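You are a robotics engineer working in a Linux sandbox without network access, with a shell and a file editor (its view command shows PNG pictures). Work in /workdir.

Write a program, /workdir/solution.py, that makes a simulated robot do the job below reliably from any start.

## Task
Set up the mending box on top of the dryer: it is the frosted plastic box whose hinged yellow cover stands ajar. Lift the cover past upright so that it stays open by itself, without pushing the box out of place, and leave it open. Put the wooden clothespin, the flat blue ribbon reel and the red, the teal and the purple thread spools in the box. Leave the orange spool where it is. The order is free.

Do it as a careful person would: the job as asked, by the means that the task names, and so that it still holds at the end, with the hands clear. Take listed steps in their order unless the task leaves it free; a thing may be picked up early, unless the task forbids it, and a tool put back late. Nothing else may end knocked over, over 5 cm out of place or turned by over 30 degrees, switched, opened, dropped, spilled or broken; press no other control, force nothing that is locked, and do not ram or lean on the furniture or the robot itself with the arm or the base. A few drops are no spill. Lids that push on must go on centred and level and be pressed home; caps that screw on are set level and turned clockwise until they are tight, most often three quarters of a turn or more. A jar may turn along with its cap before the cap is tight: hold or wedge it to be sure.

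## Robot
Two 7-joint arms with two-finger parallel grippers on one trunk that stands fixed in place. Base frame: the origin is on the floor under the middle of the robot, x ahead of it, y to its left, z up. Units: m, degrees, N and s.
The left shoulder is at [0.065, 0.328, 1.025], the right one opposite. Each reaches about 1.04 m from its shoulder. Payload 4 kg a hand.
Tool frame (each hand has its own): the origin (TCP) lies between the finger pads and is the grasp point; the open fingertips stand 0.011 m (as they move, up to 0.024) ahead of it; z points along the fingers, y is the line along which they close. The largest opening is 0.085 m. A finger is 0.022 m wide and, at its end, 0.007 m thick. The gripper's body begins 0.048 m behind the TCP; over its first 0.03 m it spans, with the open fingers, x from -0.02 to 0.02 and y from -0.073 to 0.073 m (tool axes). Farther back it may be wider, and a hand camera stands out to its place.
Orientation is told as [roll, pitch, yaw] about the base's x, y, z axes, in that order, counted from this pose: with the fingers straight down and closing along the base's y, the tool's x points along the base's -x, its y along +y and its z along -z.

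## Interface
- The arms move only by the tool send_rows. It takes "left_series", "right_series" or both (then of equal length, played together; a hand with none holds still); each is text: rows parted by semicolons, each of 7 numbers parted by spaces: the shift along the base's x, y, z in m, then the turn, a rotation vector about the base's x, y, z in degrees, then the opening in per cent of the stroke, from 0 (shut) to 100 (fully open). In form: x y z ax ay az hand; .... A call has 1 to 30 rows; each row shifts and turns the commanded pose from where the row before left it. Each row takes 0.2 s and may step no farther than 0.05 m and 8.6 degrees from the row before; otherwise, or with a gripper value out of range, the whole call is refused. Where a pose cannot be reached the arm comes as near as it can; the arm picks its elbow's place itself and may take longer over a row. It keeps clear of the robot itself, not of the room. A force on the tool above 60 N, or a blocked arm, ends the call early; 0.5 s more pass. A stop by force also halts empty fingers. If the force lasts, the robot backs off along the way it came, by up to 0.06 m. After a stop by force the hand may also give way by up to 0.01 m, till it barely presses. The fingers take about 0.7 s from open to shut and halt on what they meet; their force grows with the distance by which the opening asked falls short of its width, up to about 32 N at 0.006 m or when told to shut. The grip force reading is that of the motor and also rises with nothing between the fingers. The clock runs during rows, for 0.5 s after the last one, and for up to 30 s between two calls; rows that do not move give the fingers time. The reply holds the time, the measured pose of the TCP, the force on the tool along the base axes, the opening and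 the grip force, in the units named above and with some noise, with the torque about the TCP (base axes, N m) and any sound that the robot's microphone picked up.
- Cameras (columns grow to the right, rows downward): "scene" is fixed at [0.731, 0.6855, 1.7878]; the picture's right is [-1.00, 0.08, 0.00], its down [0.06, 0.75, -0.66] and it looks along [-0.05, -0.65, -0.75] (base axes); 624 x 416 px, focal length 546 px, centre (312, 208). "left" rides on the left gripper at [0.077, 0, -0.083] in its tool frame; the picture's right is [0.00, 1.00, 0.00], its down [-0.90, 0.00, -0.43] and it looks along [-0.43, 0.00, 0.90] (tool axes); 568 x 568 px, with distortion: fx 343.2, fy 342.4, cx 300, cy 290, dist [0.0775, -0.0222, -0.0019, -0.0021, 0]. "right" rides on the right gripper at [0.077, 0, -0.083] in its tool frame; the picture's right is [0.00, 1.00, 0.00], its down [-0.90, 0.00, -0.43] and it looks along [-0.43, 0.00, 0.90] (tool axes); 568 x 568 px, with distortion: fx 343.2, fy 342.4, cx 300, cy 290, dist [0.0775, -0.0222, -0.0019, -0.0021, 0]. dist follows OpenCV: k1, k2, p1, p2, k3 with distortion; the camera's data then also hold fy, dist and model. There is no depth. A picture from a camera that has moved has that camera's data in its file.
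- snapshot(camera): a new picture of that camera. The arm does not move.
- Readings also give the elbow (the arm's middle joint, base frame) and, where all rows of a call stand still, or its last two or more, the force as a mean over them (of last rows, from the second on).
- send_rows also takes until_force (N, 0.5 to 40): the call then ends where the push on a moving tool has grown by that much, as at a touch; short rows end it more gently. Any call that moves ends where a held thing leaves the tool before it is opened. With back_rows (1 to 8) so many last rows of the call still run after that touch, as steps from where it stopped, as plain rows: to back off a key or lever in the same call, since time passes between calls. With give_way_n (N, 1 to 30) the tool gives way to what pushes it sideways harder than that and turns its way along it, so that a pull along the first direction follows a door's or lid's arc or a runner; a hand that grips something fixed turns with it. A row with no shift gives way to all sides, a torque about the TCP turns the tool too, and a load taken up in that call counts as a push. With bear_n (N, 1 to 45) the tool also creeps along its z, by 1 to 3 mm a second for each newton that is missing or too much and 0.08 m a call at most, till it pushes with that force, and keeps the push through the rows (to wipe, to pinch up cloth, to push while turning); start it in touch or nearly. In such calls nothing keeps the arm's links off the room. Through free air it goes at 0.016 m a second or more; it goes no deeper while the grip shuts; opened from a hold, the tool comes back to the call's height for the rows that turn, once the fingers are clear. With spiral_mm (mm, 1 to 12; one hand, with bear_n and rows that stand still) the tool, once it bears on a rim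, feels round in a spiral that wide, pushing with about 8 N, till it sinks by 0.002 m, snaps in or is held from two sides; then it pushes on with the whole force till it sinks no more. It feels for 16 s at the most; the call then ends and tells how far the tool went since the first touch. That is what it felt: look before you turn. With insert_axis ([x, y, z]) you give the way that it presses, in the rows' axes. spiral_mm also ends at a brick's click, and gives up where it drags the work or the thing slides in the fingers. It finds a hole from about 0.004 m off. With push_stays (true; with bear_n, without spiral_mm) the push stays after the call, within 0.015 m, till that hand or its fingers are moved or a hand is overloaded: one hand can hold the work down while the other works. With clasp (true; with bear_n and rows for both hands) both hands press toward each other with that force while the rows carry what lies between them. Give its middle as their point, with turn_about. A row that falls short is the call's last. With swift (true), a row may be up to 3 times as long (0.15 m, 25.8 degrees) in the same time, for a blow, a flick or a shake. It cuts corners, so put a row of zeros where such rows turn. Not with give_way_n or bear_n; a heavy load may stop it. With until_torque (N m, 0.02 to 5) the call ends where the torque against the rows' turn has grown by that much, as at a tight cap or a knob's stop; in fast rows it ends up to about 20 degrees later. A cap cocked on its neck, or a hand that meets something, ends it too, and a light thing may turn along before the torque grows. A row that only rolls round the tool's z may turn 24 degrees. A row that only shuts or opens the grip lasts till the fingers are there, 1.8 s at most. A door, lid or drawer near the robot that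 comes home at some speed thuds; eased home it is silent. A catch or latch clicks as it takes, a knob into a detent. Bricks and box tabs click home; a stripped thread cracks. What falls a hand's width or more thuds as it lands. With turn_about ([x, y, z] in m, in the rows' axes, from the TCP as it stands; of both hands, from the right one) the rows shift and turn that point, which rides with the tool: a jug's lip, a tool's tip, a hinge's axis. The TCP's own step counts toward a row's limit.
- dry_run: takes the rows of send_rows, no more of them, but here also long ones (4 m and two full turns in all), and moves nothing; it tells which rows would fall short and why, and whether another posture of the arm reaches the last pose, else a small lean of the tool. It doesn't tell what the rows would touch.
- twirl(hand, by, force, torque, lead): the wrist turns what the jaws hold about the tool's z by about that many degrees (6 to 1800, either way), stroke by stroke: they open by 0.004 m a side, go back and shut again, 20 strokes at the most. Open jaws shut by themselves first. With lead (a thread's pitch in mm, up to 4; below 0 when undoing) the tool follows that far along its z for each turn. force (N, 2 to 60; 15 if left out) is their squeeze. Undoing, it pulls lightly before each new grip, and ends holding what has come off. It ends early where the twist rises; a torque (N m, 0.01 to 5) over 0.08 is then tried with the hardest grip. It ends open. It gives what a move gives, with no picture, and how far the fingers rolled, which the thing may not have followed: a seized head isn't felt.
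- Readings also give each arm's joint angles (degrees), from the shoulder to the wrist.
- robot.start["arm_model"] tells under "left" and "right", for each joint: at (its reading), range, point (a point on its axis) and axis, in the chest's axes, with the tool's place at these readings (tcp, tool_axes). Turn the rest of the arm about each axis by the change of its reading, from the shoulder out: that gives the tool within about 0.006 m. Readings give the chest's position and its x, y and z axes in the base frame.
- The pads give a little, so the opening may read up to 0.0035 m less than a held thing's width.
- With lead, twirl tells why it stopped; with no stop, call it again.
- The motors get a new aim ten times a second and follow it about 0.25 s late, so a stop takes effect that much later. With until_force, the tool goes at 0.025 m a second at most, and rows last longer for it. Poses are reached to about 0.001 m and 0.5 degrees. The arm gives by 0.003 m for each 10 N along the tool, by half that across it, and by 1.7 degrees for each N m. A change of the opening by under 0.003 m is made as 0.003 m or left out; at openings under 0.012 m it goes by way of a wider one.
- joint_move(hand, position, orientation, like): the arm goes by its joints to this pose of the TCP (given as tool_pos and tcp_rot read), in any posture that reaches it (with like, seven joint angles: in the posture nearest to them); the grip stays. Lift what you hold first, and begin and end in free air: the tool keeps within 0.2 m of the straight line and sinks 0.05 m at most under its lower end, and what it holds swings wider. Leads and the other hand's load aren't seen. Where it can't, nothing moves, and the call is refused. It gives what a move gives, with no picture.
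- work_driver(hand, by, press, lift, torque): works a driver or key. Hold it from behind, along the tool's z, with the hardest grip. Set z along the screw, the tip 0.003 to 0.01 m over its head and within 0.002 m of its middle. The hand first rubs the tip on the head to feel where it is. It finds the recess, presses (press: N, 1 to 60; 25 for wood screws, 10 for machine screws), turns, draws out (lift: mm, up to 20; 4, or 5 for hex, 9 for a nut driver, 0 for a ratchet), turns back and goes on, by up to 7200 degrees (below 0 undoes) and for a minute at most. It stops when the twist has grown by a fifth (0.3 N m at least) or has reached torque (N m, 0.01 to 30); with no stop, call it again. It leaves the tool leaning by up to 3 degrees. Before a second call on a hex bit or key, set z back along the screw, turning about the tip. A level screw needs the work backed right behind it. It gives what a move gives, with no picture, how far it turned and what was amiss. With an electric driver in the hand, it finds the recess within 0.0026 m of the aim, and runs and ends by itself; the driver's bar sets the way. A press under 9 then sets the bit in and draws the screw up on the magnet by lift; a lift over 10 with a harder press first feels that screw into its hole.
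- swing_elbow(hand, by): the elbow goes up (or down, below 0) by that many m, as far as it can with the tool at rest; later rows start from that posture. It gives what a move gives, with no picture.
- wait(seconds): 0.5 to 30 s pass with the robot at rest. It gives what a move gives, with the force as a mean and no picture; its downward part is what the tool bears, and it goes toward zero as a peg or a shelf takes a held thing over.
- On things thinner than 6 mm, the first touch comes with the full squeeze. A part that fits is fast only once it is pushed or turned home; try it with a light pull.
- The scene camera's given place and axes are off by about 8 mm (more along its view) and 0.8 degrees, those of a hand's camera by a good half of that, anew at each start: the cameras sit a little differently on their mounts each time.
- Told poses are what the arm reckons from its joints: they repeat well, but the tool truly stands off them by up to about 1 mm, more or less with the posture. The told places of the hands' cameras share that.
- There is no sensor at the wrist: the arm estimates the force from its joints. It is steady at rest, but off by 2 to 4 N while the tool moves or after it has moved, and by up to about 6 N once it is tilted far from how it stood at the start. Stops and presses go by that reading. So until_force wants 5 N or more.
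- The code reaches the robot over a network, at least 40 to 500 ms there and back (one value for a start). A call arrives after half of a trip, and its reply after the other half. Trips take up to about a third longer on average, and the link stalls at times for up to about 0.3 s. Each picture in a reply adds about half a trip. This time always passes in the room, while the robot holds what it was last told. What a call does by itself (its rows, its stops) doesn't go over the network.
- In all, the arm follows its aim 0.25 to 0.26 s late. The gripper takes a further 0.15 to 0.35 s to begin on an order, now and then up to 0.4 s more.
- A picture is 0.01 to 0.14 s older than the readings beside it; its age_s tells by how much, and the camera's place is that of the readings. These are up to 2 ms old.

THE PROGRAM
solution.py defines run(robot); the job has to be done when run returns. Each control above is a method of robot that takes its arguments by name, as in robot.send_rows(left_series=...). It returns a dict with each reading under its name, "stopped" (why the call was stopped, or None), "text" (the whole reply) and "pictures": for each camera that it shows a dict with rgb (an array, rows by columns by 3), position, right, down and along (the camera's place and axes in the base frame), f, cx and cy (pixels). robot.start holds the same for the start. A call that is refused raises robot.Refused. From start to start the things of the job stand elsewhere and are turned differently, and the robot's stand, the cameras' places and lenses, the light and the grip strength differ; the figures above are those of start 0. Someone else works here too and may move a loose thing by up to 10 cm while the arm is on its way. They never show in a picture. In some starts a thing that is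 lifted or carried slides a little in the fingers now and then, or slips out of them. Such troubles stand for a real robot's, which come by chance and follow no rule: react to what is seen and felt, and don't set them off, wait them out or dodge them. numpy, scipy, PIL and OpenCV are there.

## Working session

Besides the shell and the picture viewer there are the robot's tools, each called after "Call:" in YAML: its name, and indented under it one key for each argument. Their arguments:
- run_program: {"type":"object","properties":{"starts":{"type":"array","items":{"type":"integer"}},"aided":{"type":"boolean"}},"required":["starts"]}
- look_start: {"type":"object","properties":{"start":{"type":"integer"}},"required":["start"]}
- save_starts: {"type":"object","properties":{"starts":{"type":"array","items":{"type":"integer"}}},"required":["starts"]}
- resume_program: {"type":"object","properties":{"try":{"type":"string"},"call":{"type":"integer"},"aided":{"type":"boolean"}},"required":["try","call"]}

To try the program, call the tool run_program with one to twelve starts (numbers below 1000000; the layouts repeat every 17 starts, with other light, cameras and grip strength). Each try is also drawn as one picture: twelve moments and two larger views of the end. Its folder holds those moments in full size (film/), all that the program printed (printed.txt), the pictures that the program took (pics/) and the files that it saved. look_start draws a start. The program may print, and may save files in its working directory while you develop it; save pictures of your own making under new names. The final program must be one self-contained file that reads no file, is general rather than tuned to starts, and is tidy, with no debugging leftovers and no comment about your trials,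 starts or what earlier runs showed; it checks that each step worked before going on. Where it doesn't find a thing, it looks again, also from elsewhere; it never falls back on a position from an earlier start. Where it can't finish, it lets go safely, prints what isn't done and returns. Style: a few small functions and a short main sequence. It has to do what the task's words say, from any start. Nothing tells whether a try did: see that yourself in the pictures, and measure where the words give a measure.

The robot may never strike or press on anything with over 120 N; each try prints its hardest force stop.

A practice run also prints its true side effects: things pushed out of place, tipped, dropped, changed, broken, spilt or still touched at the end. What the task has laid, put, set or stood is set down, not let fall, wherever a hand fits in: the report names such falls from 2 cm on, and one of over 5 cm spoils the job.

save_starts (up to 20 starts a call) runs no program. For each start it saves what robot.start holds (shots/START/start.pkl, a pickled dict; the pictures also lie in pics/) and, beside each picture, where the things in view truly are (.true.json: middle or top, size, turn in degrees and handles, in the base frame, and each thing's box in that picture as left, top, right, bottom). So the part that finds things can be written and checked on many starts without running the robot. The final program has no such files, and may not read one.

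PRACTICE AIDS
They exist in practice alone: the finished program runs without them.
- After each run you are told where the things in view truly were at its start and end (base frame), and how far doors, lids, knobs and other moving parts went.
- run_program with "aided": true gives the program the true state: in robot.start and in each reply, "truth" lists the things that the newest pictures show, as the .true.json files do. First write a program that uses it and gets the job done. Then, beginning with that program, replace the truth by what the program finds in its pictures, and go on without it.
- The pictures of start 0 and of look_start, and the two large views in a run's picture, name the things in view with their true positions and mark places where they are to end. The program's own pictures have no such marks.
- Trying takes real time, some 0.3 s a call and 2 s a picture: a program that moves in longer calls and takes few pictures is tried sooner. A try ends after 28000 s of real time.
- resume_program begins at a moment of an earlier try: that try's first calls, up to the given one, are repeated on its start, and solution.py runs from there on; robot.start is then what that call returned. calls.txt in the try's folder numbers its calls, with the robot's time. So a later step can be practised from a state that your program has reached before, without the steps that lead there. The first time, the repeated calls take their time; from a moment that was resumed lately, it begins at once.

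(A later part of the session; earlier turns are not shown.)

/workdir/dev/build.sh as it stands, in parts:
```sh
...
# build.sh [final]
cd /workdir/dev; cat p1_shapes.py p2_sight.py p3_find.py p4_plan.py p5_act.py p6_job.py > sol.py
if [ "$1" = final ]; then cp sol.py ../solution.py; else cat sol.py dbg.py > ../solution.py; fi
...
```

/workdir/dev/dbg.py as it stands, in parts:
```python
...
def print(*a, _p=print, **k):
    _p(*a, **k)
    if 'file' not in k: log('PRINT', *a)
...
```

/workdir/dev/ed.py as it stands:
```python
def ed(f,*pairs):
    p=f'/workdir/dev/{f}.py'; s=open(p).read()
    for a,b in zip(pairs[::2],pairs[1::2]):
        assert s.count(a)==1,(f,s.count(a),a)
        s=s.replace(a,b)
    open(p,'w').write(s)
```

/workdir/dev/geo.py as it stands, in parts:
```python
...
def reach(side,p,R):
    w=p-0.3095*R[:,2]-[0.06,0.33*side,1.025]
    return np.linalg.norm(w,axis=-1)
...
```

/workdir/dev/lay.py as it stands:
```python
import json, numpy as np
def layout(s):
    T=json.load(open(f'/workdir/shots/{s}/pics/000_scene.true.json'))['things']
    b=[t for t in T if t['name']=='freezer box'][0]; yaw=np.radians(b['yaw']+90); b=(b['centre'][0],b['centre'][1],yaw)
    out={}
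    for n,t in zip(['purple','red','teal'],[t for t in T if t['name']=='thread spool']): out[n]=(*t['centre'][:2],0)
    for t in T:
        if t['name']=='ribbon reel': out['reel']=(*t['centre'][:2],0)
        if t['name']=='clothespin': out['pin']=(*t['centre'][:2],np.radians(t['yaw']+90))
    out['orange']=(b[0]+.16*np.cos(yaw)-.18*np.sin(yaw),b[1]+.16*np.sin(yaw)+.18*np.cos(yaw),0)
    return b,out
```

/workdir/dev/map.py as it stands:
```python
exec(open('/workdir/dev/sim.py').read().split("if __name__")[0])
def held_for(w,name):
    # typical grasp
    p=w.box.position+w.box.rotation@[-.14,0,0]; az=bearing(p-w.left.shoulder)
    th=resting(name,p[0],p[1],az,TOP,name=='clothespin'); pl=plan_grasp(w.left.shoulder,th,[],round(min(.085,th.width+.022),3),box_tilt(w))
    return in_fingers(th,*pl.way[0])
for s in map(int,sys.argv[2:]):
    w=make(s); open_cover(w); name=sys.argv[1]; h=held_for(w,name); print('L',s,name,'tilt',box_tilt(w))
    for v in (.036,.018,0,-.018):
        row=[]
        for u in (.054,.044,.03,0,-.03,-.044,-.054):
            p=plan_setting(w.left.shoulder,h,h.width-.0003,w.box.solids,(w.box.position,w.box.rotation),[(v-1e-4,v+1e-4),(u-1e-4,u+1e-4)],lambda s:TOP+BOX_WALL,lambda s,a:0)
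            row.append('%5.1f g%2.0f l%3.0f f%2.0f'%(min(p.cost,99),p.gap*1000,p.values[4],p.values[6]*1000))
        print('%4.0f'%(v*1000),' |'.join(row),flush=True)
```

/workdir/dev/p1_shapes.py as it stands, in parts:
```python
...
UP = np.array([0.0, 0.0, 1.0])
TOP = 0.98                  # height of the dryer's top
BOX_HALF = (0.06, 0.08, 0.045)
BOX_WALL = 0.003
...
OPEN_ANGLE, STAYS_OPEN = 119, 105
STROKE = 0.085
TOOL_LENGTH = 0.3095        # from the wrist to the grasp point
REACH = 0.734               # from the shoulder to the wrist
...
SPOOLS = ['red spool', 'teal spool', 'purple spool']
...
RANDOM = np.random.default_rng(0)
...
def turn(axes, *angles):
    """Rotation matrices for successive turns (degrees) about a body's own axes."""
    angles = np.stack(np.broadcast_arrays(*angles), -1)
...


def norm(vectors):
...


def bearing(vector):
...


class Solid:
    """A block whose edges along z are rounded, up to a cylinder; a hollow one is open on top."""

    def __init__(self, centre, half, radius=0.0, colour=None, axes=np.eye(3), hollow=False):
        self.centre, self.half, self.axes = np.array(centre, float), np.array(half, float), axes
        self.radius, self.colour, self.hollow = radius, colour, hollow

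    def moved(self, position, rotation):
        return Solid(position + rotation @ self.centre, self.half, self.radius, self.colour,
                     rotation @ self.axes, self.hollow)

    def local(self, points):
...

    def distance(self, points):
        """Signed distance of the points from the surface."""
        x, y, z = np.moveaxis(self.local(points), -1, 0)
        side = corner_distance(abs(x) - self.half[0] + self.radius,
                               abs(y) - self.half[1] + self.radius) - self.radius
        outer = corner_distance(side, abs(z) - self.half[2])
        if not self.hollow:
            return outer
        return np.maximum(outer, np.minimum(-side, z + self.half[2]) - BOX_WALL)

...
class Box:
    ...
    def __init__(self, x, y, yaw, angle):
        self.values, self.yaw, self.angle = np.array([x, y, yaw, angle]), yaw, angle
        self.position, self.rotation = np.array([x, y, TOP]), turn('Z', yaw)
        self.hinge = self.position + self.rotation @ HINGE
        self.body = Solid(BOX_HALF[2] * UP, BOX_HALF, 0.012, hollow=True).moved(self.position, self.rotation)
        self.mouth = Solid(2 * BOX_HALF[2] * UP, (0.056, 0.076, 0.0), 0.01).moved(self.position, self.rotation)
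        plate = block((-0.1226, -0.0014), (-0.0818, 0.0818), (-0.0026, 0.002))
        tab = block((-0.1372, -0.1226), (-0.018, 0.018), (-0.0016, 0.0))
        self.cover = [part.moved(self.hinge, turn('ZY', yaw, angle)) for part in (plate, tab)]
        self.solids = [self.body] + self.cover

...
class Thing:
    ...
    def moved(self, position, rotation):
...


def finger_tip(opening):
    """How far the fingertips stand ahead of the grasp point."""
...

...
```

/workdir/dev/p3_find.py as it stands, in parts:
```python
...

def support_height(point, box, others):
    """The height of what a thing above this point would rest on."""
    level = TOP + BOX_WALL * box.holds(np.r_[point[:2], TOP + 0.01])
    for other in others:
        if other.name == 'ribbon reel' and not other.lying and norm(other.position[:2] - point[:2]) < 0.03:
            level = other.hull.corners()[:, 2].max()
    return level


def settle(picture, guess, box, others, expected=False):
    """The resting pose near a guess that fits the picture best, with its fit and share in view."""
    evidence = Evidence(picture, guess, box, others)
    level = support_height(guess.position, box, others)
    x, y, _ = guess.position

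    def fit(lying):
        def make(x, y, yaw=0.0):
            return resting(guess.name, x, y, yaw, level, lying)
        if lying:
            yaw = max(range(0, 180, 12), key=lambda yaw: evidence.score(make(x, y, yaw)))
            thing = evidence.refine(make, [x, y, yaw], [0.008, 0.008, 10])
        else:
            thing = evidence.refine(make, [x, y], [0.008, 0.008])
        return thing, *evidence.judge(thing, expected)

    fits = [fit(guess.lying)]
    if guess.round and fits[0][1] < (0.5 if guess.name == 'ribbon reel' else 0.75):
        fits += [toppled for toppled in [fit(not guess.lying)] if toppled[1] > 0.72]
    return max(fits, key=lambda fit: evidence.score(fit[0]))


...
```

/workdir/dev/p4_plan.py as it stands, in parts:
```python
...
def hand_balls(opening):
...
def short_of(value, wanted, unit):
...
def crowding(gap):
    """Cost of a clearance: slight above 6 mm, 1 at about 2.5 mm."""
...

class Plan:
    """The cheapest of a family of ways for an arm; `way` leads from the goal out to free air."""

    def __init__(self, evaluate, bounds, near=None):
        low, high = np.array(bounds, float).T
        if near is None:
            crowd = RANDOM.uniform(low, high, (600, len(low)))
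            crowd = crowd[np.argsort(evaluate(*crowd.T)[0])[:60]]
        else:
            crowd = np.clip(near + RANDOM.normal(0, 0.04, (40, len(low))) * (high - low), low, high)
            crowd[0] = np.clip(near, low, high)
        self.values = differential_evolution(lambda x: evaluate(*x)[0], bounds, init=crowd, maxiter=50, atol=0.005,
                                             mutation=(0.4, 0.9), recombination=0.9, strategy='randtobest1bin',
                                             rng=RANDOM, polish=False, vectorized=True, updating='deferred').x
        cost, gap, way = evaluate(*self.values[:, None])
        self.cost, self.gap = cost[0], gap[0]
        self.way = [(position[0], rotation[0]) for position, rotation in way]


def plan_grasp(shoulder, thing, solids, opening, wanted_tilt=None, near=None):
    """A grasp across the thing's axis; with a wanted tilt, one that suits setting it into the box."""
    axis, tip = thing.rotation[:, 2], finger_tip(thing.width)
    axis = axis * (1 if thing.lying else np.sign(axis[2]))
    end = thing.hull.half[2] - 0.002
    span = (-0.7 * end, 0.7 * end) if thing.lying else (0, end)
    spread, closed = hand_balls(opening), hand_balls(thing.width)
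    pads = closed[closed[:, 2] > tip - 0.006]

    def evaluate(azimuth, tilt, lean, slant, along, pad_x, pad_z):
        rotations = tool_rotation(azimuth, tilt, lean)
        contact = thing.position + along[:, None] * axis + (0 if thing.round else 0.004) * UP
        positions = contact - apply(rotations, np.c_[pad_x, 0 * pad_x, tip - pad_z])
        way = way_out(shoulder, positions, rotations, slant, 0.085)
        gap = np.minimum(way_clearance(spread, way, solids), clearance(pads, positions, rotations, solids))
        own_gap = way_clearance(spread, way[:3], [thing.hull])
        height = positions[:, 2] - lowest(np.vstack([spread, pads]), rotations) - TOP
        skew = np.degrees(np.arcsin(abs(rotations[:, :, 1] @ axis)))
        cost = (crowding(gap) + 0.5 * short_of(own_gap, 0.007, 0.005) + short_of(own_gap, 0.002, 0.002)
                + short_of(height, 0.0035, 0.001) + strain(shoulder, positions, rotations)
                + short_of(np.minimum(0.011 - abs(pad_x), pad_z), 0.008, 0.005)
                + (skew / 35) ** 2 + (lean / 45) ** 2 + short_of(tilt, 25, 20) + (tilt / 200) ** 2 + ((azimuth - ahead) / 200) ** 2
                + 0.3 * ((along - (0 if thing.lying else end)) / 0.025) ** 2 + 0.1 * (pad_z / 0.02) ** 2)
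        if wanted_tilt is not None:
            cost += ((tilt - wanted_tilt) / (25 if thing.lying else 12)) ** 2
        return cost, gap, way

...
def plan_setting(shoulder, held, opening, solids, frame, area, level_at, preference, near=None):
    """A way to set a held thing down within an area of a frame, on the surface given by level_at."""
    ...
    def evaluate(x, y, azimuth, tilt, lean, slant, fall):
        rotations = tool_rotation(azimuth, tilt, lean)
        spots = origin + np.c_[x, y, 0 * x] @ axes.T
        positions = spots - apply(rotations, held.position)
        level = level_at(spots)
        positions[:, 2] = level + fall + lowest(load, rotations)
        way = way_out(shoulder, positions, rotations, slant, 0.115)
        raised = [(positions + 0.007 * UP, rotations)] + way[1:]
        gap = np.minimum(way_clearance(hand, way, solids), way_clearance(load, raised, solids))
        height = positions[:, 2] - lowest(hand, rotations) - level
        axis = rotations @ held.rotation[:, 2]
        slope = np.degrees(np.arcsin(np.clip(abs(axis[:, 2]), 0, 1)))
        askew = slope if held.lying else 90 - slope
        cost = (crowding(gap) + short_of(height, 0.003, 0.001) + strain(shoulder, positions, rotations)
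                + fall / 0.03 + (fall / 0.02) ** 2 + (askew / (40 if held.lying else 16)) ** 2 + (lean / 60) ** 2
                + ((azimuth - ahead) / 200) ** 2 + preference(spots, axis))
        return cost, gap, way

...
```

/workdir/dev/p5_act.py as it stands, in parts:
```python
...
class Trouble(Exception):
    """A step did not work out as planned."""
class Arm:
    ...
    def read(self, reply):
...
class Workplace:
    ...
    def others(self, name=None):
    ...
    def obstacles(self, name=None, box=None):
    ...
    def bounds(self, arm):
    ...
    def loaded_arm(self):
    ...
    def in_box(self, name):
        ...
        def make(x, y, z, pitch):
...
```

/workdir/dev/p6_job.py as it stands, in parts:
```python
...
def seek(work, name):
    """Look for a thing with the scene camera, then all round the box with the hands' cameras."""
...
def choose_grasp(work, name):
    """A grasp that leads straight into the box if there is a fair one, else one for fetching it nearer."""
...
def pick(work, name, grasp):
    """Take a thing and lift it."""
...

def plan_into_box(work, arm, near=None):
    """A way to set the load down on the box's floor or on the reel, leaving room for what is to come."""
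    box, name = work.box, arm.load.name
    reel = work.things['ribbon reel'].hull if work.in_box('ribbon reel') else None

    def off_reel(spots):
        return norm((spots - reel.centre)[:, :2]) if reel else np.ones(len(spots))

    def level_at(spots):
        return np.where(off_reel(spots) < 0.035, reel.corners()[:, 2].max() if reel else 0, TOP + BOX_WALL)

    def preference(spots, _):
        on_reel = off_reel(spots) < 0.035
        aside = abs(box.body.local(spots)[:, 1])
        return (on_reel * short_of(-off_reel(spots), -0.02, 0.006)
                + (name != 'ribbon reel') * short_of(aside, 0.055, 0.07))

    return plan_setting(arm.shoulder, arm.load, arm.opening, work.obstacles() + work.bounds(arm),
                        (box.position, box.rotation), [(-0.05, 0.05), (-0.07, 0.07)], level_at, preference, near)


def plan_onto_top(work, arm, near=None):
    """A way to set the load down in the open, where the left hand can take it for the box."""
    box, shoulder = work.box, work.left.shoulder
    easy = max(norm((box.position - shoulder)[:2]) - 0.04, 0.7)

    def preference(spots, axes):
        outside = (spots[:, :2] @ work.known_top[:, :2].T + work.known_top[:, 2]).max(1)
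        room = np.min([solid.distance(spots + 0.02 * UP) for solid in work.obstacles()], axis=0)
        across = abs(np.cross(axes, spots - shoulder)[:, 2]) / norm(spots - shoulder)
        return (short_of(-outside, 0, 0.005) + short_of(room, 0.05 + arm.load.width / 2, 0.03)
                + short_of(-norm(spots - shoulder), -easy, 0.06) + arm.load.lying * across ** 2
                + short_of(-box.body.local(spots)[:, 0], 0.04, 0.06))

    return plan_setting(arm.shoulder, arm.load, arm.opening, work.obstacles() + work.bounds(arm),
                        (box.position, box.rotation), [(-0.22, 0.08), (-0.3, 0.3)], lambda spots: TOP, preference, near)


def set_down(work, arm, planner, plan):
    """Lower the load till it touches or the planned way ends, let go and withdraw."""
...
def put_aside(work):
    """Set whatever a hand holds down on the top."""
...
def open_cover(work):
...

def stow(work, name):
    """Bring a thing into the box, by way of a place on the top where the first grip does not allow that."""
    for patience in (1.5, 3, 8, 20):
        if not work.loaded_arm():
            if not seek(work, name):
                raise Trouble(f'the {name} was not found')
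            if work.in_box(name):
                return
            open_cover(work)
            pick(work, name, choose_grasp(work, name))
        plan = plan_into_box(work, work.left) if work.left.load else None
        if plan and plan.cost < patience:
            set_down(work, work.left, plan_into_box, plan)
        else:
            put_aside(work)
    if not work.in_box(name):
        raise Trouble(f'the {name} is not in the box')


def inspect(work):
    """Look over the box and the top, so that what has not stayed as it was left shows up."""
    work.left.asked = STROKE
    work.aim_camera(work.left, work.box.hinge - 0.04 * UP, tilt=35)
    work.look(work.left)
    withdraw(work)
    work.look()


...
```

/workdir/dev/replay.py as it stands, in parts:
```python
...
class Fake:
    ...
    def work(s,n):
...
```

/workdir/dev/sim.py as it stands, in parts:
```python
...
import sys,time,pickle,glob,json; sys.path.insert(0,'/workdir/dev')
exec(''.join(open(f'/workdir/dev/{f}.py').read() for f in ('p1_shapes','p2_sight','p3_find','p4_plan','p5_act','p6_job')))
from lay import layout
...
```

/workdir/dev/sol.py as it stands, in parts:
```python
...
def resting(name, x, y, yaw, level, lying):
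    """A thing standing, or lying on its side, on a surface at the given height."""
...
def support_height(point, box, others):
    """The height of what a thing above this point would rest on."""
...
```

```bash
cd /workdir/dev; cat > map2.py <<'E'
exec(open('/workdir/dev/map.py').read().split("for s in map")[0])
def place(w,name,pref,area=[(-.05,.05),(-.07,.07)]):
    h=held_for(w,name); box=w.box
    reel=w.things['ribbon reel'].hull if 'ribbon reel' in w.things else None
    off=lambda s: norm((s-reel.centre)[:,:2]) if reel else np.ones(len(s))
    level=lambda s: np.where(off(s)<.035,TOP+.023,TOP+BOX_WALL)
    p=min((plan_setting(w.left.shoulder,h,h.width-.0003,w.obstacles(),(box.position,box.rotation),area,level,lambda s,a:pref(box.body.local(s),s,off(s))) for _ in range(2)),key=lambda p:p.cost)
    t=h.moved(*p.way[0]); w.things[name]=resting(name,*t.position[:2],bearing(t.rotation[:,2]),support_height(t.position,box,w.others()),t.lying)
    print('   %s %.2f g%.0f (%.0f,%.0f) az%.0f l%.0f f%.0f %s'%(name[:3],p.cost,p.gap*1000,*(p.values[:2]*1000),p.values[2]-box.yaw,p.values[4],p.values[6]*1000,'reel' if reel and off(t.position[None])[0]<.035 else 'floor'),flush=True)
for s in map(int,sys.argv[1:]):
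    w=make(s); open_cover(w); w.things={}; az=bearing(w.box.position-w.left.shoulder); side=np.sign(az-w.box.yaw); print('L',s,side)
    F=turn('Z',az)
    place(w,'ribbon reel',lambda l,s,o: short_of(norm(l[:,:2]-[.022,side*.046]),.056,.02))
    c=w.things['ribbon reel'].position
    place(w,'red spool',lambda l,s,o: (o<.035)*5)
    place(w,'clothespin',lambda l,s,o: (o<.035)*((((s-c)@F)[:,1]+side*.021)/.008)**2)
    for n in ('teal spool','purple spool'):
        place(w,n,lambda l,s,o: (o<.035)*(short_of(-o,-.02,.006)+short_of(abs(((s-c)@F)[:,0]),.018,.015)))
E
export OMP_NUM_THREADS=1 OPENBLAS_NUM_THREADS=1; (python3 map2.py 0 1 3 > s1.txt & python3 map2.py 4 5 14 > s2.txt; wait); cat s1.txt s2.txt
```

```text
L 0 -1.0
   rib 0.46 g5 (3,1) az-0 l0 f3 floor
   red 0.47 g4 (28,-47) az-40 l-2 f1 floor
   clo 0.15 g6 (15,19) az8 l1 f0 reel
   tea 0.11 g7 (19,-8) az-12 l0 f0 reel
   pur 0.76 g5 (-17,-6) az-13 l-4 f9 reel
L 1 1.0
   rib 0.24 g6 (-2,-1) az-0 l-1 f0 floor
   red 0.79 g4 (12,50) az66 l-1 f7 floor
   clo 0.13 g7 (20,-14) az40 l-0 f0 reel
   tea 0.11 g7 (11,13) az27 l0 f0 reel
   pur 0.31 g6 (-16,-12) az30 l3 f3 reel
L 3 -1.0
   rib 0.81 g5 (8,1) az0 l0 f7 floor
   red 1.62 g5 (15,-34) az-24 l-0 f18 floor
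   clo 0.19 g6 (15,21) az10 l2 f1 reel
   tea 0.17 g5 (28,-2) az-22 l-0 f0 reel
   pur 0.28 g6 (-10,-8) az-0 l-1 f0 reel
L 4 1.0
   rib 7.47 g-5 (-44,-59) az44 l-0 f2 floor
   red 0.11 g7 (24,6) az15 l0 f0 floor
   clo 2.14 g4 (8,48) az17 l15 f21 floor
   tea 1.40 g4 (3,-21) az0 l-2 f14 floor
   pur 0.96 g5 (28,43) az37 l-2 f11 floor
L 5 1.0
   rib 0.40 g5 (3,-0) az0 l-0 f2 floor
   red 0.28 g5 (28,48) az44 l0 f0 floor
   clo 0.16 g7 (12,-19) az-6 l-1 f0 reel
   tea 0.11 g7 (20,8) az25 l0 f0 reel
   pur 0.24 g6 (-16,8) az4 l2 f0 reel
L 14 1.0
   rib 7.92 g-5 (-47,-51) az17 l2 f0 floor
   red 0.11 g7 (25,7) az20 l0 f0 floor
   clo 0.88 g5 (-5,44) az6 l27 f7 floor
   tea 0.75 g5 (-4,-13) az0 l2 f9 floor
   pur 0.89 g5 (-30,-40) az1 l0 f8 reel
```

```bash
cd /workdir/dev; python3 - <<'E'
from ed import ed
ed('p1_shapes','''    """A block whose edges along z are rounded, up to a cylinder; a hollow one is open on top."""

    def __init__(self, centre, half, radius=0.0, colour=None, axes=np.eye(3), hollow=False):''','''    """A block whose edges along z are rounded, up to a cylinder; with a wall, it is hollow and open on top."""

    def __init__(self, centre, half, radius=0.0, colour=None, axes=np.eye(3), wall=0.0):''',
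'self.radius, self.colour, self.hollow = radius, colour, hollow','self.radius, self.colour, self.wall = radius, colour, wall',
'rotation @ self.axes, self.hollow)','rotation @ self.axes, self.wall)',
'''        if not self.hollow:
            return outer
        return np.maximum(outer, np.minimum(-side, z + self.half[2]) - BOX_WALL)''','''        return np.maximum(outer, np.minimum(-side, z + self.half[2]) - self.wall) if self.wall else outer''',
'''0.012, hollow=True).moved(self.position, self.rotation)
''','''0.012).moved(self.position, self.rotation)
        self.cavity = Solid(0.02 * UP, (0.11, 0.13, 0.07), 0.062, wall=0.053).moved(self.position, self.rotation)
''')
ed('p6_job','''    return plan_setting(arm.shoulder, arm.load, arm.opening, work.obstacles() + work.bounds(arm),
                        (box.position, box.rotation), [(-0.05, 0.05), (-0.07, 0.07)], level_at, preference, near)''',
'''    solids = [box.cavity] + work.obstacles()[1:] + work.bounds(arm)
    return plan_setting(arm.shoulder, arm.load, arm.opening, solids, (box.position, box.rotation),
                        [(-0.04, 0.045), (-0.062, 0.062)], level_at, preference, near)''')
E
sed -i 's/h.width-.0003,w.obstacles(),/h.width-.0003,[box.cavity]+w.obstacles()[1:],/' map2.py
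cat > map3.py <<'E'
exec(open('/workdir/dev/map2.py').read().split("for s in map")[0].replace("level=lambda s: np.where(off(s)<.035,TOP+.023,TOP+BOX_WALL)","level=lambda s: TOP+(.047 if name=='ribbon reel' else BOX_WALL)").replace('''.split("''','''.split("for s in map")[0])\n#''') if 0 else '')
exec(open('/workdir/dev/map.py').read().split("for s in map")[0])
src=open('/workdir/dev/map2.py').read(); src=src[src.index('def place'):src.rindex('for s in map')]
exec(src.replace("level=lambda s: np.where(off(s)<.035,TOP+.023,TOP+BOX_WALL)","level=lambda s: TOP+(.047 if name=='ribbon reel' else BOX_WALL)"))
for s in map(int,sys.argv[1:]):
    w=make(s); open_cover(w); w.things={}; az=bearing(w.box.position-w.left.shoulder); side=np.sign(az-w.box.yaw); print('L',s,side)
    place(w,'clothespin',lambda l,s,o: short_of(l[:,1]*side,.05,.02))
    for n,slot in zip(SPOOLS,[(.038,0),(.005,side*.027),(.01,-side*.03)]):
        place(w,n,lambda l,s,o: (norm(l[:,:2]-slot)/.02)**2)
    c=np.mean([w.things[n].position for n in SPOOLS],0)
    place(w,'ribbon reel',lambda l,s,o: (norm((s-c)[:,:2])/.01)**2)
E
python3 - <<'E'
s=open('/workdir/dev/map2.py').read()
open('/workdir/dev/map2.py','w').write(s)
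E
export OMP_NUM_THREADS=1 OPENBLAS_NUM_THREADS=1; (python3 map2.py 3 4 14 > s1.txt & python3 map3.py 0 3 4 5 > s2.txt; wait); cat s1.txt; echo; cat s2.txt
```

```text
L 3 -1.0
   rib 1.83 g4 (-1,-1) az-1 l-3 f17 floor
   red 0.75 g4 (27,-46) az-38 l-3 f4 floor
   clo 0.17 g6 (4,19) az-7 l4 f1 reel
   tea 0.11 g7 (17,-9) az-21 l0 f0 reel
   pur 0.66 g6 (-20,-1) az-18 l-4 f7 reel
L 4 1.0
   rib 3.57 g4 (1,7) az4 l8 f25 floor
   red 1.62 g5 (25,34) az24 l1 f18 floor
   clo 0.51 g5 (11,-11) az16 l-3 f7 reel
   tea 0.89 g5 (20,0) az25 l-3 f11 reel
   pur 0.86 g6 (-18,5) az19 l5 f9 reel
L 14 1.0
   rib 2.18 g4 (-3,7) az4 l7 f17 floor
   red 1.61 g5 (31,-5) az18 l1 f18 floor
   clo 1.41 g5 (4,-12) az3 l-0 f16 reel
   tea 0.11 g7 (8,24) az23 l0 f0 reel
   pur 0.79 g5 (-24,7) az18 l4 f9 reel

L 0 -1.0
   clo 0.78 g5 (15,-49) az27 l-30 f4 floor
   red 0.13 g7 (35,0) az-11 l1 f0 floor
   tea 0.41 g5 (-1,-23) az-4 l-4 f0 floor
   pur 0.79 g5 (3,28) az13 l2 f8 floor
   rib 0.15 g6 (12,1) az-22 l1 f0 floor
L 3 -1.0
   clo 1.10 g6 (16,-49) az25 l-32 f9 floor
   red 0.15 g6 (35,-0) az-11 l-1 f0 floor
   tea 0.49 g5 (1,-24) az-7 l-3 f3 floor
   pur 0.87 g5 (6,27) az12 l1 f10 floor
   rib 0.13 g6 (14,1) az-18 l2 f0 floor
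L 4 1.0
   clo 2.11 g4 (18,48) az-20 l38 f16 floor
   red 0.57 g5 (31,0) az19 l0 f6 floor
   tea 0.86 g5 (2,25) az6 l4 f10 floor
   pur 1.07 g5 (5,-25) az-4 l-4 f11 floor
   rib 0.16 g6 (13,1) az1 l-0 f0 floor
L 5 1.0
   clo 0.45 g6 (-9,46) az-7 l23 f1 floor
   red 0.14 g7 (35,1) az10 l0 f0 floor
   tea 0.33 g5 (1,21) az5 l2 f0 floor
   pur 0.87 g5 (3,-30) az-20 l-1 f9 floor
   rib 0.12 g7 (13,-3) az16 l-0 f0 floor
```

```bash
cd /workdir/dev; python3 - <<'E'
from ed import ed
s=open('p6_job.py').read()
a=s.index('def plan_into_box'); b=s.index('def plan_onto_top')
s=s[:a]+'''def plan_into_box(work, arm, near=None):
    """A way to set the load down in the part of the box that the hand can reach.

    The reel lies in the middle and bears the clothespin and two spools in a row;
    the third spool stands in the back corner towards which the hand points.
    """
    box, load, ahead = work.box, arm.load, turn('Z', bearing(work.box.position - arm.shoulder))
    side = np.sign(box.rotation[:, 1] @ ahead[:, 0])
    corner = box.position + box.rotation @ [0.026, 0.047 * side, 0]
    reel = work.things['ribbon reel'].position if work.in_box('ribbon reel') else np.zeros(3)
    solids = [box.cavity] + work.obstacles()[1:] + work.bounds(arm)

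    def level_at(spots):
        return support_height(spots, box, work.others())

    def preference(spots, _):
        along, across, _ = ((spots - reel) @ ahead).T
        if load.name == 'ribbon reel':
            return short_of(norm(spots - corner), 0.052, 0.02)
        if load.name == 'clothespin':
            return np.minimum(((across + 0.021 * side) / 0.008) ** 2 + (along / 0.03) ** 2, 1.5)
        feet = np.c_[spots[:, :2], level_at(spots) + 0.018]
        room = np.min([solid.distance(feet) for solid in solids], axis=0)
        off = np.hypot(along, across)
        on_reel = 0.8 + short_of(-off, -0.021, 0.006) + short_of(abs(along), 0.018, 0.015)
        return (off < REEL_SEAT) * on_reel + np.minimum(short_of(room, 0.0175, 0.003), 2)

    areas = [[(-0.04, 0.045), (-0.062, 0.062)], [(0.01, 0.04), sorted([0.04 * side, 0.058 * side])]]
    plans = [plan_setting(arm.shoulder, load, arm.opening, solids, (box.position, box.rotation), area, level_at,
                          preference, near) for area in areas[:2 if near is None and load.name in SPOOLS else 1]]
    return min(plans, key=lambda plan: plan.cost)


'''+s[b:]
a=s.index('def stow'); b=s.index('def inspect')
s=s[:a]+'''def stow(work, name):
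    """Bring a thing into the box, by way of a place on the top where the first grip does not allow that."""
    for patience in (5, 6, 9, 20):
        direct = True
        if not work.loaded_arm():
            if not seek(work, name):
                raise Trouble(f'the {name} was not found')
            if work.in_box(name):
                return
            open_cover(work)
            grasp = choose_grasp(work, name)
            direct = grasp.tilt is not None
            pick(work, name, grasp)
        plan = plan_into_box(work, work.left) if direct and work.left.load else None
        if plan and plan.cost < patience:
            set_down(work, work.left, plan_into_box, plan)
        else:
            put_aside(work)
    if not work.in_box(name):
        raise Trouble(f'the {name} is not in the box')


'''+s[b:]
open('p6_job.py','w').write(s)
s=open('p3_find.py').read()
a=s.index('def support_height'); b=s.index('def settle')
s=s[:a]+'''def support_height(points, box, others):
    """The height of what things above these points would rest on."""
    level = TOP + BOX_WALL * (abs(box.body.local(points))[..., :2] < BOX_HALF[:2]).all(-1)
    for reel in others:
        if reel.name == 'ribbon reel' and not reel.lying:
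            above = norm(points[..., :2] - reel.position[:2]) < REEL_SEAT
            level = np.where(above, reel.position[2] + reel.hull.half[2], level)
    return level


'''+s[b:]
open('p3_find.py','w').write(s)
ed('p1_shapes','STROKE = 0.085\n','REEL_SEAT = 0.03             # how far from its middle the reel bears a thing\nSTROKE = 0.085\n')
E
export OMP_NUM_THREADS=1 OPENBLAS_NUM_THREADS=1; (python3 sim.py 0 1 3 4 > s1.txt & python3 sim.py 5 9 14 > s2.txt; wait); cat s1.txt s2.txt
```

```text
L0 39s OPEN
    Pl:rib 0.04 g19 t32 BOX 1.13 g5 (-1,-5) l-4 f12
    Pr:clo 0.23 g30 t24 top 0.07; Pl:clo 0.25 g16 t29 BOX 0.15 g6 (4,15) l0 f0
    Pr:red 0.04 g30 t31 top 0.00; Pl:red 0.04 g30 t31 BOX 0.81 g4 (29,-48) l-6 f0
    Pl:tea 0.04 g30 t31 BOX 0.91 g7 (16,-12) l0 f0
    Pl:pur 0.05 g30 t32 BOX 1.48 g6 (-21,-10) l-5 f7
    []
L1 23s OPEN
    Pl:rib 0.03 g30 t24 BOX 0.32 g6 (0,3) l-0 f0
    Pl:clo 0.21 g30 t25 BOX 0.14 g7 (10,-15) l-3 f0
    Pl:red 0.03 g30 t24 BOX 0.59 g4 (27,48) l1 f0
    Pl:tea 0.05 g18 t24 BOX 0.99 g6 (-16,1) l-0 f0
    Pl:pur 0.03 g30 t24 BOX 0.52 g5 (28,-42) l-5 f0
    []
L3 31s OPEN
    Pr:rib 0.07 g30 t45 Trouble: something is no longer where it was Pr:rib 0.07 g30 t45 top 0.08; Pl:rib 0.05 g18 t34 BOX 1.60 g5 (-1,-6) l-4 f16
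    Pl:clo 0.25 g30 t32 BOX 0.17 g6 (5,14) l1 f1
    Pl:red 0.06 g20 t34 BOX 0.91 g7 (15,-18) l0 f0
    Pl:tea 0.05 g30 t34 BOX 2.21 g5 (13,44) l11 f19
    Pl:pur 0.05 g30 t34 BOX 1.59 g6 (-21,-7) l-4 f8
    []
L4 57s OPEN
    Pl:rib 0.06 g30 t39 BOX 3.15 g4 (1,8) l8 f24
    Pl:clo 0.57 g30 t38 BOX 0.49 g5 (11,-11) l-3 f6
    Pl:red 0.74 g30 t49 BOX 1.17 g6 (18,19) l0 f1
    Pl:tea 0.95 g4 t83 top 0.00; Pl:tea 0.06 g30 t40 BOX 1.70 g6 (-20,4) l5 f9
    Pl:pur 0.06 g30 t40 BOX 2.66 g5 (32,-34) l-12 f21
    []
L5 57s OPEN
    Pr:rib 0.06 g18 t39 top 0.30; Pl:rib 0.04 g21 t28 BOX 0.72 g5 (-1,4) l4 f7
    Pl:clo 0.27 g30 t26 BOX 0.15 g6 (6,-15) l0 f0
    Pr:red 0.03 g30 t25 top 0.00; Pl:red 0.04 g30 t28 BOX 0.40 g5 (28,49) l0 f0
    Pl:tea 0.17 g16 t67 top 0.00; Pl:tea 0.04 g30 t28 BOX 0.91 g7 (14,11) l-0 f0
    Pl:pur 0.10 g30 t31 BOX 1.69 g5 (-22,9) l5 f8
    []
L9 70s OPEN
    Pr:rib 0.03 g30 t26 top 0.56; Pl:rib 0.05 g25 t34 BOX 1.54 g5 (-0,-6) l-5 f15
    Pl:clo 0.52 g10 t36 BOX 0.14 g7 (8,14) l1 f0
    Pl:red 0.05 g30 t34 BOX 0.91 g7 (16,-19) l-0 f0
    Pl:tea 0.05 g28 t34 BOX 1.52 g6 (-20,-8) l-4 f8
    Pr:pur 16.07 g-8 t81 top 0.00; Pl:pur 0.05 g25 t34 BOX 2.13 g4 (31,38) l11 f17
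    []
L14 59s Pr:tea 0.55 g6 t82 top 0.00; OPEN
    Pr:rib 0.05 g30 t38 top 0.00; Pl:rib 0.05 g30 t35 BOX 2.04 g4 (-3,10) l8 f17
    Pl:clo 0.35 g10 t34 BOX 0.18 g6 (7,-9) l-0 f1
    Pl:red 0.05 g21 t35 BOX 0.91 g7 (11,19) l1 f0
    Pl:tea 0.05 g30 t35 BOX 1.43 g6 (-24,9) l4 f7
    Pl:pur 0.05 g30 t35 BOX 2.19 g3 (30,53) l-6 f17
    []
```

```bash
cd /workdir/dev; python3 - <<'E'
from ed import ed
s=open('p4_plan.py').read()
a=s.index('class Plan:'); b=s.index('def plan_grasp')
s=s[:a]+'''class Plan:
    """The cheapest of a family of ways for an arm, or the cheapest near the values of an earlier plan.

    Its `way` leads from the goal out to free air.
    """

    def __init__(self, evaluate, bounds, near=None):
        def cost(x):
            return evaluate(*x)[0] + (0 if near is None else 4 * norm((x.T - near) / (high - low)) ** 2)

        low, high = np.array(bounds, float).T
        if near is None:
            crowd = RANDOM.uniform(low, high, (600, len(low)))
            crowd = crowd[np.argsort(cost(crowd.T))[:60]]
        else:
            crowd = np.vstack([near, near + RANDOM.normal(0, 0.04, (39, len(low))) * (high - low)])
        self.values = differential_evolution(cost, bounds, init=crowd, maxiter=50, atol=0.005, rng=RANDOM,
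                                             mutation=(0.4, 0.9), recombination=0.9, strategy='randtobest1bin',
                                             polish=False, vectorized=True, updating='deferred').x
        costs, gaps, way = evaluate(*self.values[:, None])
        self.cost, self.gap = costs[0], gaps[0]
        self.way = [(positions[0], rotations[0]) for positions, rotations in way]


'''+s[b:]
open('p4_plan.py','w').write(s)
ed('p4_plan','''        cost = (crowding(gap) + short_of(height, 0.003, 0.001)''','''        cost = (crowding(gap + 0.001) + short_of(height, 0.003, 0.001)''',
'''+ ((azimuth - ahead) / 200) ** 2 + preference(spots, axis))''','''+ ((azimuth - ahead) / 200) ** 2 + (slant / 200) ** 2 + preference(spots, axis))''',
'''                + (skew / 35) ** 2 + (lean / 45) ** 2 + short_of(tilt, 25, 20) + (tilt / 200) ** 2 + ((azimuth - ahead) / 200) ** 2
''','''                + (skew / 35) ** 2 + (lean / 45) ** 2 + short_of(tilt, 25, 20) + (tilt / 200) ** 2
                + ((azimuth - ahead) / 200) ** 2 + ((slant - tilt / 2) / 200) ** 2
''')
ed('p6_job','short_of(norm(spots - corner), 0.052, 0.02)','short_of(norm(spots - corner), 0.055, 0.035)','[0.026, 0.047 * side, 0]','[0.03, 0.049 * side, 0]')
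E
export OMP_NUM_THREADS=1 OPENBLAS_NUM_THREADS=1; (python3 sim.py 0 1 3 4 > s1.txt & python3 sim.py 5 8 14 15 > s2.txt; wait); cat s1.txt s2.txt
```

```text
L0 35s OPEN
    Pl:rib 0.04 g20 t32 BOX 1.01 g4 (-1,-3) l-2 f12
    Pr:clo 0.23 g30 t23 top 0.07; Pl:clo 0.24 g19 t29 BOX 0.14 g5 (6,18) l1 f0
    Pr:red 0.04 g30 t31 top 0.00; Pl:red 0.04 g30 t31 BOX 0.27 g4 (28,-47) l-1 f0
    Pl:tea 0.04 g30 t32 BOX 0.90 g7 (15,-11) l1 f0
    Pl:pur 0.04 g30 t32 BOX 1.08 g5 (-18,-7) l-0 f1
    []
L1 19s OPEN
    Pl:rib 0.04 g23 t24 BOX 0.30 g5 (3,4) l0 f0
    Pl:clo 0.21 g30 t24 BOX 0.13 g7 (12,-15) l-2 f0
    Pl:red 0.03 g30 t24 BOX 0.57 g4 (27,48) l3 f0
    Pl:tea 0.05 g19 t24 BOX 0.91 g7 (17,13) l1 f0
    Pl:pur 0.03 g30 t24 BOX 0.94 g6 (-18,4) l1 f0
    []
L3 25s OPEN
    Pr:rib 0.07 g30 t45 top 0.08; Pl:rib 0.05 g21 t34 BOX 1.40 g4 (-1,-5) l-4 f14
    Pl:clo 0.25 g30 t32 BOX 0.17 g5 (7,15) l1 f1
    Pl:red 0.05 g19 t34 BOX 0.59 g3 (29,-47) l-3 f2
    Pl:tea 0.05 g30 t34 BOX 0.90 g7 (15,-13) l-0 f0
    Pl:pur 0.05 g30 t34 BOX 1.41 g4 (-22,-9) l-4 f6
    []
L4 58s OPEN
    Pl:rib 0.06 g30 t40 BOX 2.92 g3 (-1,11) l11 f21
    Pl:clo 0.58 g30 t39 BOX 0.28 g4 (8,-8) l-0 f2
    Pl:red 0.75 g30 t49 BOX 1.10 g5 (16,20) l0 f0
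    Pl:tea 0.97 g4 t83 top 0.00; Pl:tea 0.06 g30 t39 BOX 1.70 g4 (-22,7) l4 f9
    Pl:pur 0.06 g30 t39 BOX 1.89 g3 (31,-33) l-12 f13
    []
L5 53s OPEN
    Pr:rib 0.06 g18 t25 top 0.03; Pl:rib 0.04 g29 t28 BOX 0.57 g5 (-4,4) l2 f6
    Pl:clo 0.27 g30 t27 BOX 0.15 g5 (5,-15) l-0 f0
    Pr:red 0.04 g29 t24 top 0.00; Pl:red 0.04 g30 t28 BOX 0.20 g5 (27,48) l-0 f0
    Pl:tea 0.17 g17 t67 top 0.00; Pl:tea 0.04 g30 t27 BOX 0.90 g7 (11,14) l-0 f0
    Pl:pur 0.10 g30 t31 BOX 1.99 g3 (36,-37) l-13 f14
    []
L8 36s OPEN
    Pr:rib 0.06 g30 t39 top 0.00; Pl:rib 0.05 g23 t34 BOX 1.55 g4 (0,-6) l-5 f15
    Pl:clo 0.50 g30 t44 BOX 0.18 g8 (11,13) l1 f0
    Pl:red 0.88 g12 t43 BOX 0.92 g7 (17,-13) l-1 f0
    Pl:tea 0.05 g30 t34 BOX 1.08 g5 (-19,-11) l-1 f2
    Pl:pur 0.05 g30 t34 BOX 2.17 g2 (32,-52) l10 f14
    []
L14 55s Pr:tea 0.55 g6 t82 top 0.00; OPEN
    Pr:rib 0.05 g30 t38 top 0.08; Pl:rib 0.07 g15 t35 BOX 1.68 g4 (-4,10) l8 f15
    Pl:clo 0.35 g11 t35 BOX 0.13 g5 (7,-8) l0 f0
    Pl:red 0.05 g27 t35 BOX 0.73 g3 (31,49) l3 f5
    Pl:tea 0.05 g30 t35 BOX 0.91 g6 (10,19) l-0 f0
    Pl:pur 0.05 g30 t35 BOX 1.45 g5 (-24,8) l4 f7
    []
L15 39s OPEN
    Pr:rib 0.04 g22 t24 top 0.00; Pl:rib 0.06 g30 t40 BOX 2.75 g4 (-2,11) l11 f21
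    Pl:clo 0.75 g7 t35 BOX 0.35 g5 (6,-7) l-0 f4
    Pl:red 0.06 g20 t39 BOX 0.89 g7 (13,25) l0 f0
    Pl:tea 0.06 g30 t40 BOX 1.64 g4 (-21,11) l5 f8
    Pl:pur 0.59 g9 t46 BOX 2.45 g4 (33,-29) l-11 f18
    []
```

```bash
cd /workdir/dev; python3 - <<'E'
from ed import ed
ed('p1_shapes','''        self.cavity = Solid(0.02 * UP, (0.11, 0.13, 0.07), 0.062, wall=0.053).moved(self.position, self.rotation)
''','''        self.shell = Solid(BOX_HALF[2] * UP, BOX_HALF, 0.012, wall=BOX_WALL).moved(self.position, self.rotation)
''')
ed('p6_job','[box.cavity]','[box.shell]',
'''    areas = [[(-0.04, 0.045), (-0.062, 0.062)], [(0.01, 0.04), sorted([0.04 * side, 0.058 * side])]]
''','''    x, y = np.subtract(BOX_HALF[:2], BOX_WALL + load.width / 2)
    areas = [[(-min(x, 0.035), x), (-y, y)], [(0.01, 0.04), sorted([0.04 * side, 0.058 * side])]]
''')
E
export OMP_NUM_THREADS=1 OPENBLAS_NUM_THREADS=1; (python3 sim.py 0 1 3 4 > s1.txt & python3 sim.py 5 8 14 15 > s2.txt; wait); cat s1.txt s2.txt
```

```text
L0 39s OPEN
    Pl:rib 0.04 g20 t32 BOX 0.31 g5 (1,-1) l-0 f2
    Pr:clo 0.23 g30 t25 top 0.07; Pl:clo 0.23 g30 t31 BOX 0.14 g5 (7,20) l2 f0
    Pr:red 0.04 g30 t32 top 0.00; Pl:red 0.04 g30 t32 BOX 0.33 g4 (28,-47) l-1 f0
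    Pl:tea 0.04 g30 t31 BOX 0.89 g7 (19,-7) l0 f0
    Pl:pur 0.04 g30 t31 BOX 1.40 g5 (-18,-4) l-4 f6
    []
L1 21s OPEN
    Pl:rib 0.04 g20 t24 BOX 0.16 g5 (1,1) l0 f0
    Pl:clo 0.21 g30 t23 BOX 0.13 g7 (11,-17) l-4 f0
    Pl:red 0.04 g30 t24 BOX 0.39 g4 (26,47) l0 f0
    Pl:tea 0.05 g19 t24 BOX 0.92 g6 (15,14) l-0 f0
    Pl:pur 0.04 g30 t24 BOX 0.95 g5 (-16,-5) l0 f0
    []
L3 32s OPEN
    Pr:rib 0.07 g30 t45 top 0.08; Pl:rib 0.05 g19 t34 BOX 0.47 g4 (7,-1) l-1 f5
    Pl:clo 0.25 g30 t34 BOX 0.16 g5 (15,19) l2 f0
    Pl:red 0.05 g19 t34 BOX 0.77 g3 (29,-48) l-4 f4
    Pl:tea 0.05 g30 t34 BOX 0.99 g5 (-12,-9) l1 f0
    Pl:pur 0.05 g30 t34 BOX 0.92 g6 (26,-8) l-0 f0
    []
L4 64s OPEN
    Pl:rib 0.06 g30 t40 BOX 1.45 g3 (14,4) l5 f14
    Pr:clo 0.22 g30 t24 top 0.06; Pl:clo 0.26 g30 t38 BOX 0.29 g4 (17,-17) l-2 f0
    Pl:red 0.74 g30 t49 BOX 0.90 g7 (30,14) l0 f0
    Pl:tea 1.11 g4 t78 top 0.00; Pl:tea 0.06 g30 t39 BOX 1.08 g5 (-5,6) l2 f1
    Pl:pur 0.06 g30 t40 BOX 2.61 g3 (-4,-45) l-8 f22
    []
L5 57s OPEN
    Pr:rib 0.06 g18 t25 top 0.03; Pl:rib 0.04 g29 t28 BOX 0.22 g5 (0,1) l-0 f0
    Pl:clo 0.27 g30 t27 BOX 0.14 g6 (8,-18) l-1 f0
    Pr:red 0.04 g30 t26 top 0.00; Pl:red 0.04 g30 t28 BOX 0.23 g5 (27,47) l0 f0
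    Pl:tea 0.17 g16 t67 top 0.00; Pl:tea 0.04 g30 t28 BOX 0.90 g7 (15,10) l-1 f0
    Pl:pur 0.10 g30 t31 BOX 2.50 g4 (34,-43) l-7 f22
    []
L8 37s OPEN
    Pr:rib 0.06 g30 t39 top 0.00; Pl:rib 0.05 g27 t34 BOX 0.49 g4 (6,-2) l-1 f5
    Pl:clo 0.51 g30 t44 BOX 0.15 g7 (14,18) l3 f0
    Pl:red 0.88 g13 t43 BOX 0.91 g7 (22,-11) l-1 f0
    Pl:tea 0.05 g30 t34 BOX 1.10 g5 (-14,-6) l-3 f2
    Pl:pur 0.05 g30 t34 BOX 2.12 g2 (31,-50) l11 f12
    []
L14 53s Pr:tea 0.43 g5 t83 top 0.00; OPEN
    Pr:rib 0.05 g19 t38 top 0.08; Pl:rib 0.05 g25 t35 BOX 0.86 g4 (9,5) l4 f8
    Pl:clo 0.35 g10 t35 BOX 0.20 g5 (18,-14) l-6 f1
    Pl:red 0.05 g24 t35 BOX 0.90 g7 (19,23) l0 f0
    Pl:tea 0.05 g30 t35 BOX 1.20 g5 (-9,1) l3 f4
    Pl:pur 0.05 g30 t35 BOX 2.71 g2 (31,55) l-9 f18
    []
L15 35s OPEN
    Pr:rib 0.03 g27 t25 top 0.00; Pl:rib 0.06 g30 t39 BOX 1.49 g4 (10,10) l7 f13
    Pl:clo 0.74 g6 t36 BOX 0.15 g6 (15,-10) l-5 f0
    Pl:red 0.06 g20 t39 BOX 0.90 g7 (24,26) l0 f0
    Pl:tea 0.06 g30 t39 BOX 1.26 g5 (-8,7) l3 f4
    Pl:pur 0.61 g9 t46 BOX 3.21 g3 (27,-39) l-12 f23
    []
```

```bash
cd /workdir/dev; python3 - <<'E'
from ed import ed
ed('p4_plan','''    """A grasp across the thing's axis; with a wanted tilt, one that suits setting it into the box."""''',
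'''    """A grasp across the thing's axis; with a wanted tilt, one that suits setting it into the box.

    Where room is short the hand may stand off to one side, so that one finger draws the thing to the other.
    """''',
'''along, pad_x, pad_z):''','''along, pad_x, pad_y, pad_z):''',
'''np.c_[pad_x, 0 * pad_x, tip - pad_z]''','''np.c_[pad_x, pad_y, tip - pad_z]''',
'''                + short_of(np.minimum(0.011 - abs(pad_x), pad_z), 0.008, 0.005)
''','''                + short_of(np.minimum(0.011 - abs(pad_x), first_touch), 0.008, 0.005) + abs(pad_y) / 0.015
''',
'''        skew = np.degrees(np.arcsin(abs(rotations[:, :, 1] @ axis)))
''','''        skew = np.degrees(np.arcsin(abs(rotations[:, :, 1] @ axis)))
        first_touch = pad_z - tip + finger_tip(thing.width + 2 * abs(pad_y))
''',
'''(-0.009, 0.009), (0.002, 0.016)], near)''','''(-0.009, 0.009), (-slack, slack), (0.002, 0.018)], near)''',
'''    spread, closed = hand_balls(opening), hand_balls(thing.width)
''','''    spread, closed, slack = hand_balls(opening), hand_balls(thing.width), (opening - thing.width) / 2
''')
ed('dbg','_G = np.array([1, 1, 1, 1, 1000, 1000, 1000])','_G = np.array([1, 1, 1, 1, 1000, 1000, 1000, 1000])')
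E
cat > t8.py <<'E'
exec(open('/workdir/dev/sim.py').read().split("if __name__")[0])
s,n,side=int(sys.argv[1]),sys.argv[2],sys.argv[3]
w=make(s); arm=getattr(w,side)
if len(sys.argv)>4: open_cover(w)
th=w.things[n]
for extra in (.008,.022,.036,.05):
  for k in range(3):
    t=time.time(); p=plan_grasp(arm.shoulder,th,w.obstacles(n)+w.bounds(arm),min(.085,th.width+extra))
    print(extra,'cost %.2f gap %.1f'%(p.cost,p.gap*1000),p.values*[1,1,1,1,1000,1000,1000,1000],'%.1fs'%(time.time()-t),flush=True)
E
export OMP_NUM_THREADS=1 OPENBLAS_NUM_THREADS=1; (python3 t8.py 9 'purple spool' right > s1.txt & python3 t8.py 4 'teal spool' left o > s2.txt; wait); cat s1.txt s2.txt
```

```text
0.008 cost 15.59 gap -7.5 [36. 70. 36. 45. 20. -9. -2.  3.] 2.3s
0.008 cost 16.24 gap -7.9 [35. 69. 36. 52. 19. -9. -3.  3.] 1.9s
0.008 cost 15.71 gap -7.6 [35. 69. 35. 23. 20. -9. -3.  3.] 1.9s
0.022 cost 15.49 gap -7.4 [36. 70. 41. 38. 19. -9. -1.  2.] 1.6s
0.022 cost 15.39 gap -7.4 [36. 70. 42. 41. 20. -8. -1.  3.] 1.9s
0.022 cost 16.34 gap -7.5 [42. 78. 45. 58. 19. -9. -3.  3.] 2.3s
0.036 cost 15.69 gap -7.6 [34. 69. 40. 45. 19. -9. -3.  3.] 1.6s
0.036 cost 15.70 gap -7.6 [34. 69. 40. 49. 20. -8. -4.  3.] 2.1s
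0.036 cost 15.93 gap -7.7 [31. 66. 34. 41. 20. -9. -8.  4.] 2.0s
0.05 cost 15.72 gap -8.0 [34. 68. 33. 18. 20. -8. -5.  4.] 1.9s
0.05 cost 15.78 gap -7.9 [33. 67. 33. 22. 20. -8. -7.  4.] 2.0s
0.05 cost 16.12 gap -7.7 [33. 68. 40. 40. 20. -8. -6.  4.] 1.8s
0.008 cost 0.95 gap 4.4 [-60.  83.  -5.  31.  20.  -5.   0.   6.] 2.0s
0.008 cost 0.96 gap 4.3 [-60.  83.  -4.  37.  20.  -4.   0.   6.] 1.7s
0.008 cost 0.93 gap 4.4 [-60.  83.  -5.  34.  20.  -5.   0.   6.] 1.6s
0.022 cost 2.18 gap 5.2 [ 11.  32. -35.  12.  18.  -5.   3.   7.] 1.2s
0.022 cost 2.17 gap 5.0 [ 12.  32. -35.  14.  19.  -4.   4.   8.] 1.4s
0.022 cost 1.51 gap 4.8 [-65.  75.  20.  33.  16.   6.   0.   5.] 1.6s
0.036 cost 2.17 gap 5.6 [ 30.  25. -38.  25.  19.  -4.  -0.   9.] 1.8s
0.036 cost 2.18 gap 5.6 [ 30.  25. -38.  22.  18.  -4.  -0.   8.] 1.4s
0.036 cost 2.16 gap 5.6 [ 29.  25. -38.  15.  19.  -4.   0.   8.] 1.5s
0.05 cost 1.94 gap 5.7 [ 23.  28. -36.  13.  20.  -4.  -0.   7.] 1.5s
0.05 cost 1.95 gap 5.6 [ 23.  29. -36.  30.  20.  -4.  -0.   7.] 1.5s
0.05 cost 1.99 gap 4.6 [-64.  76.  24.  37.  17.   5.   9.   8.] 1.5s
```

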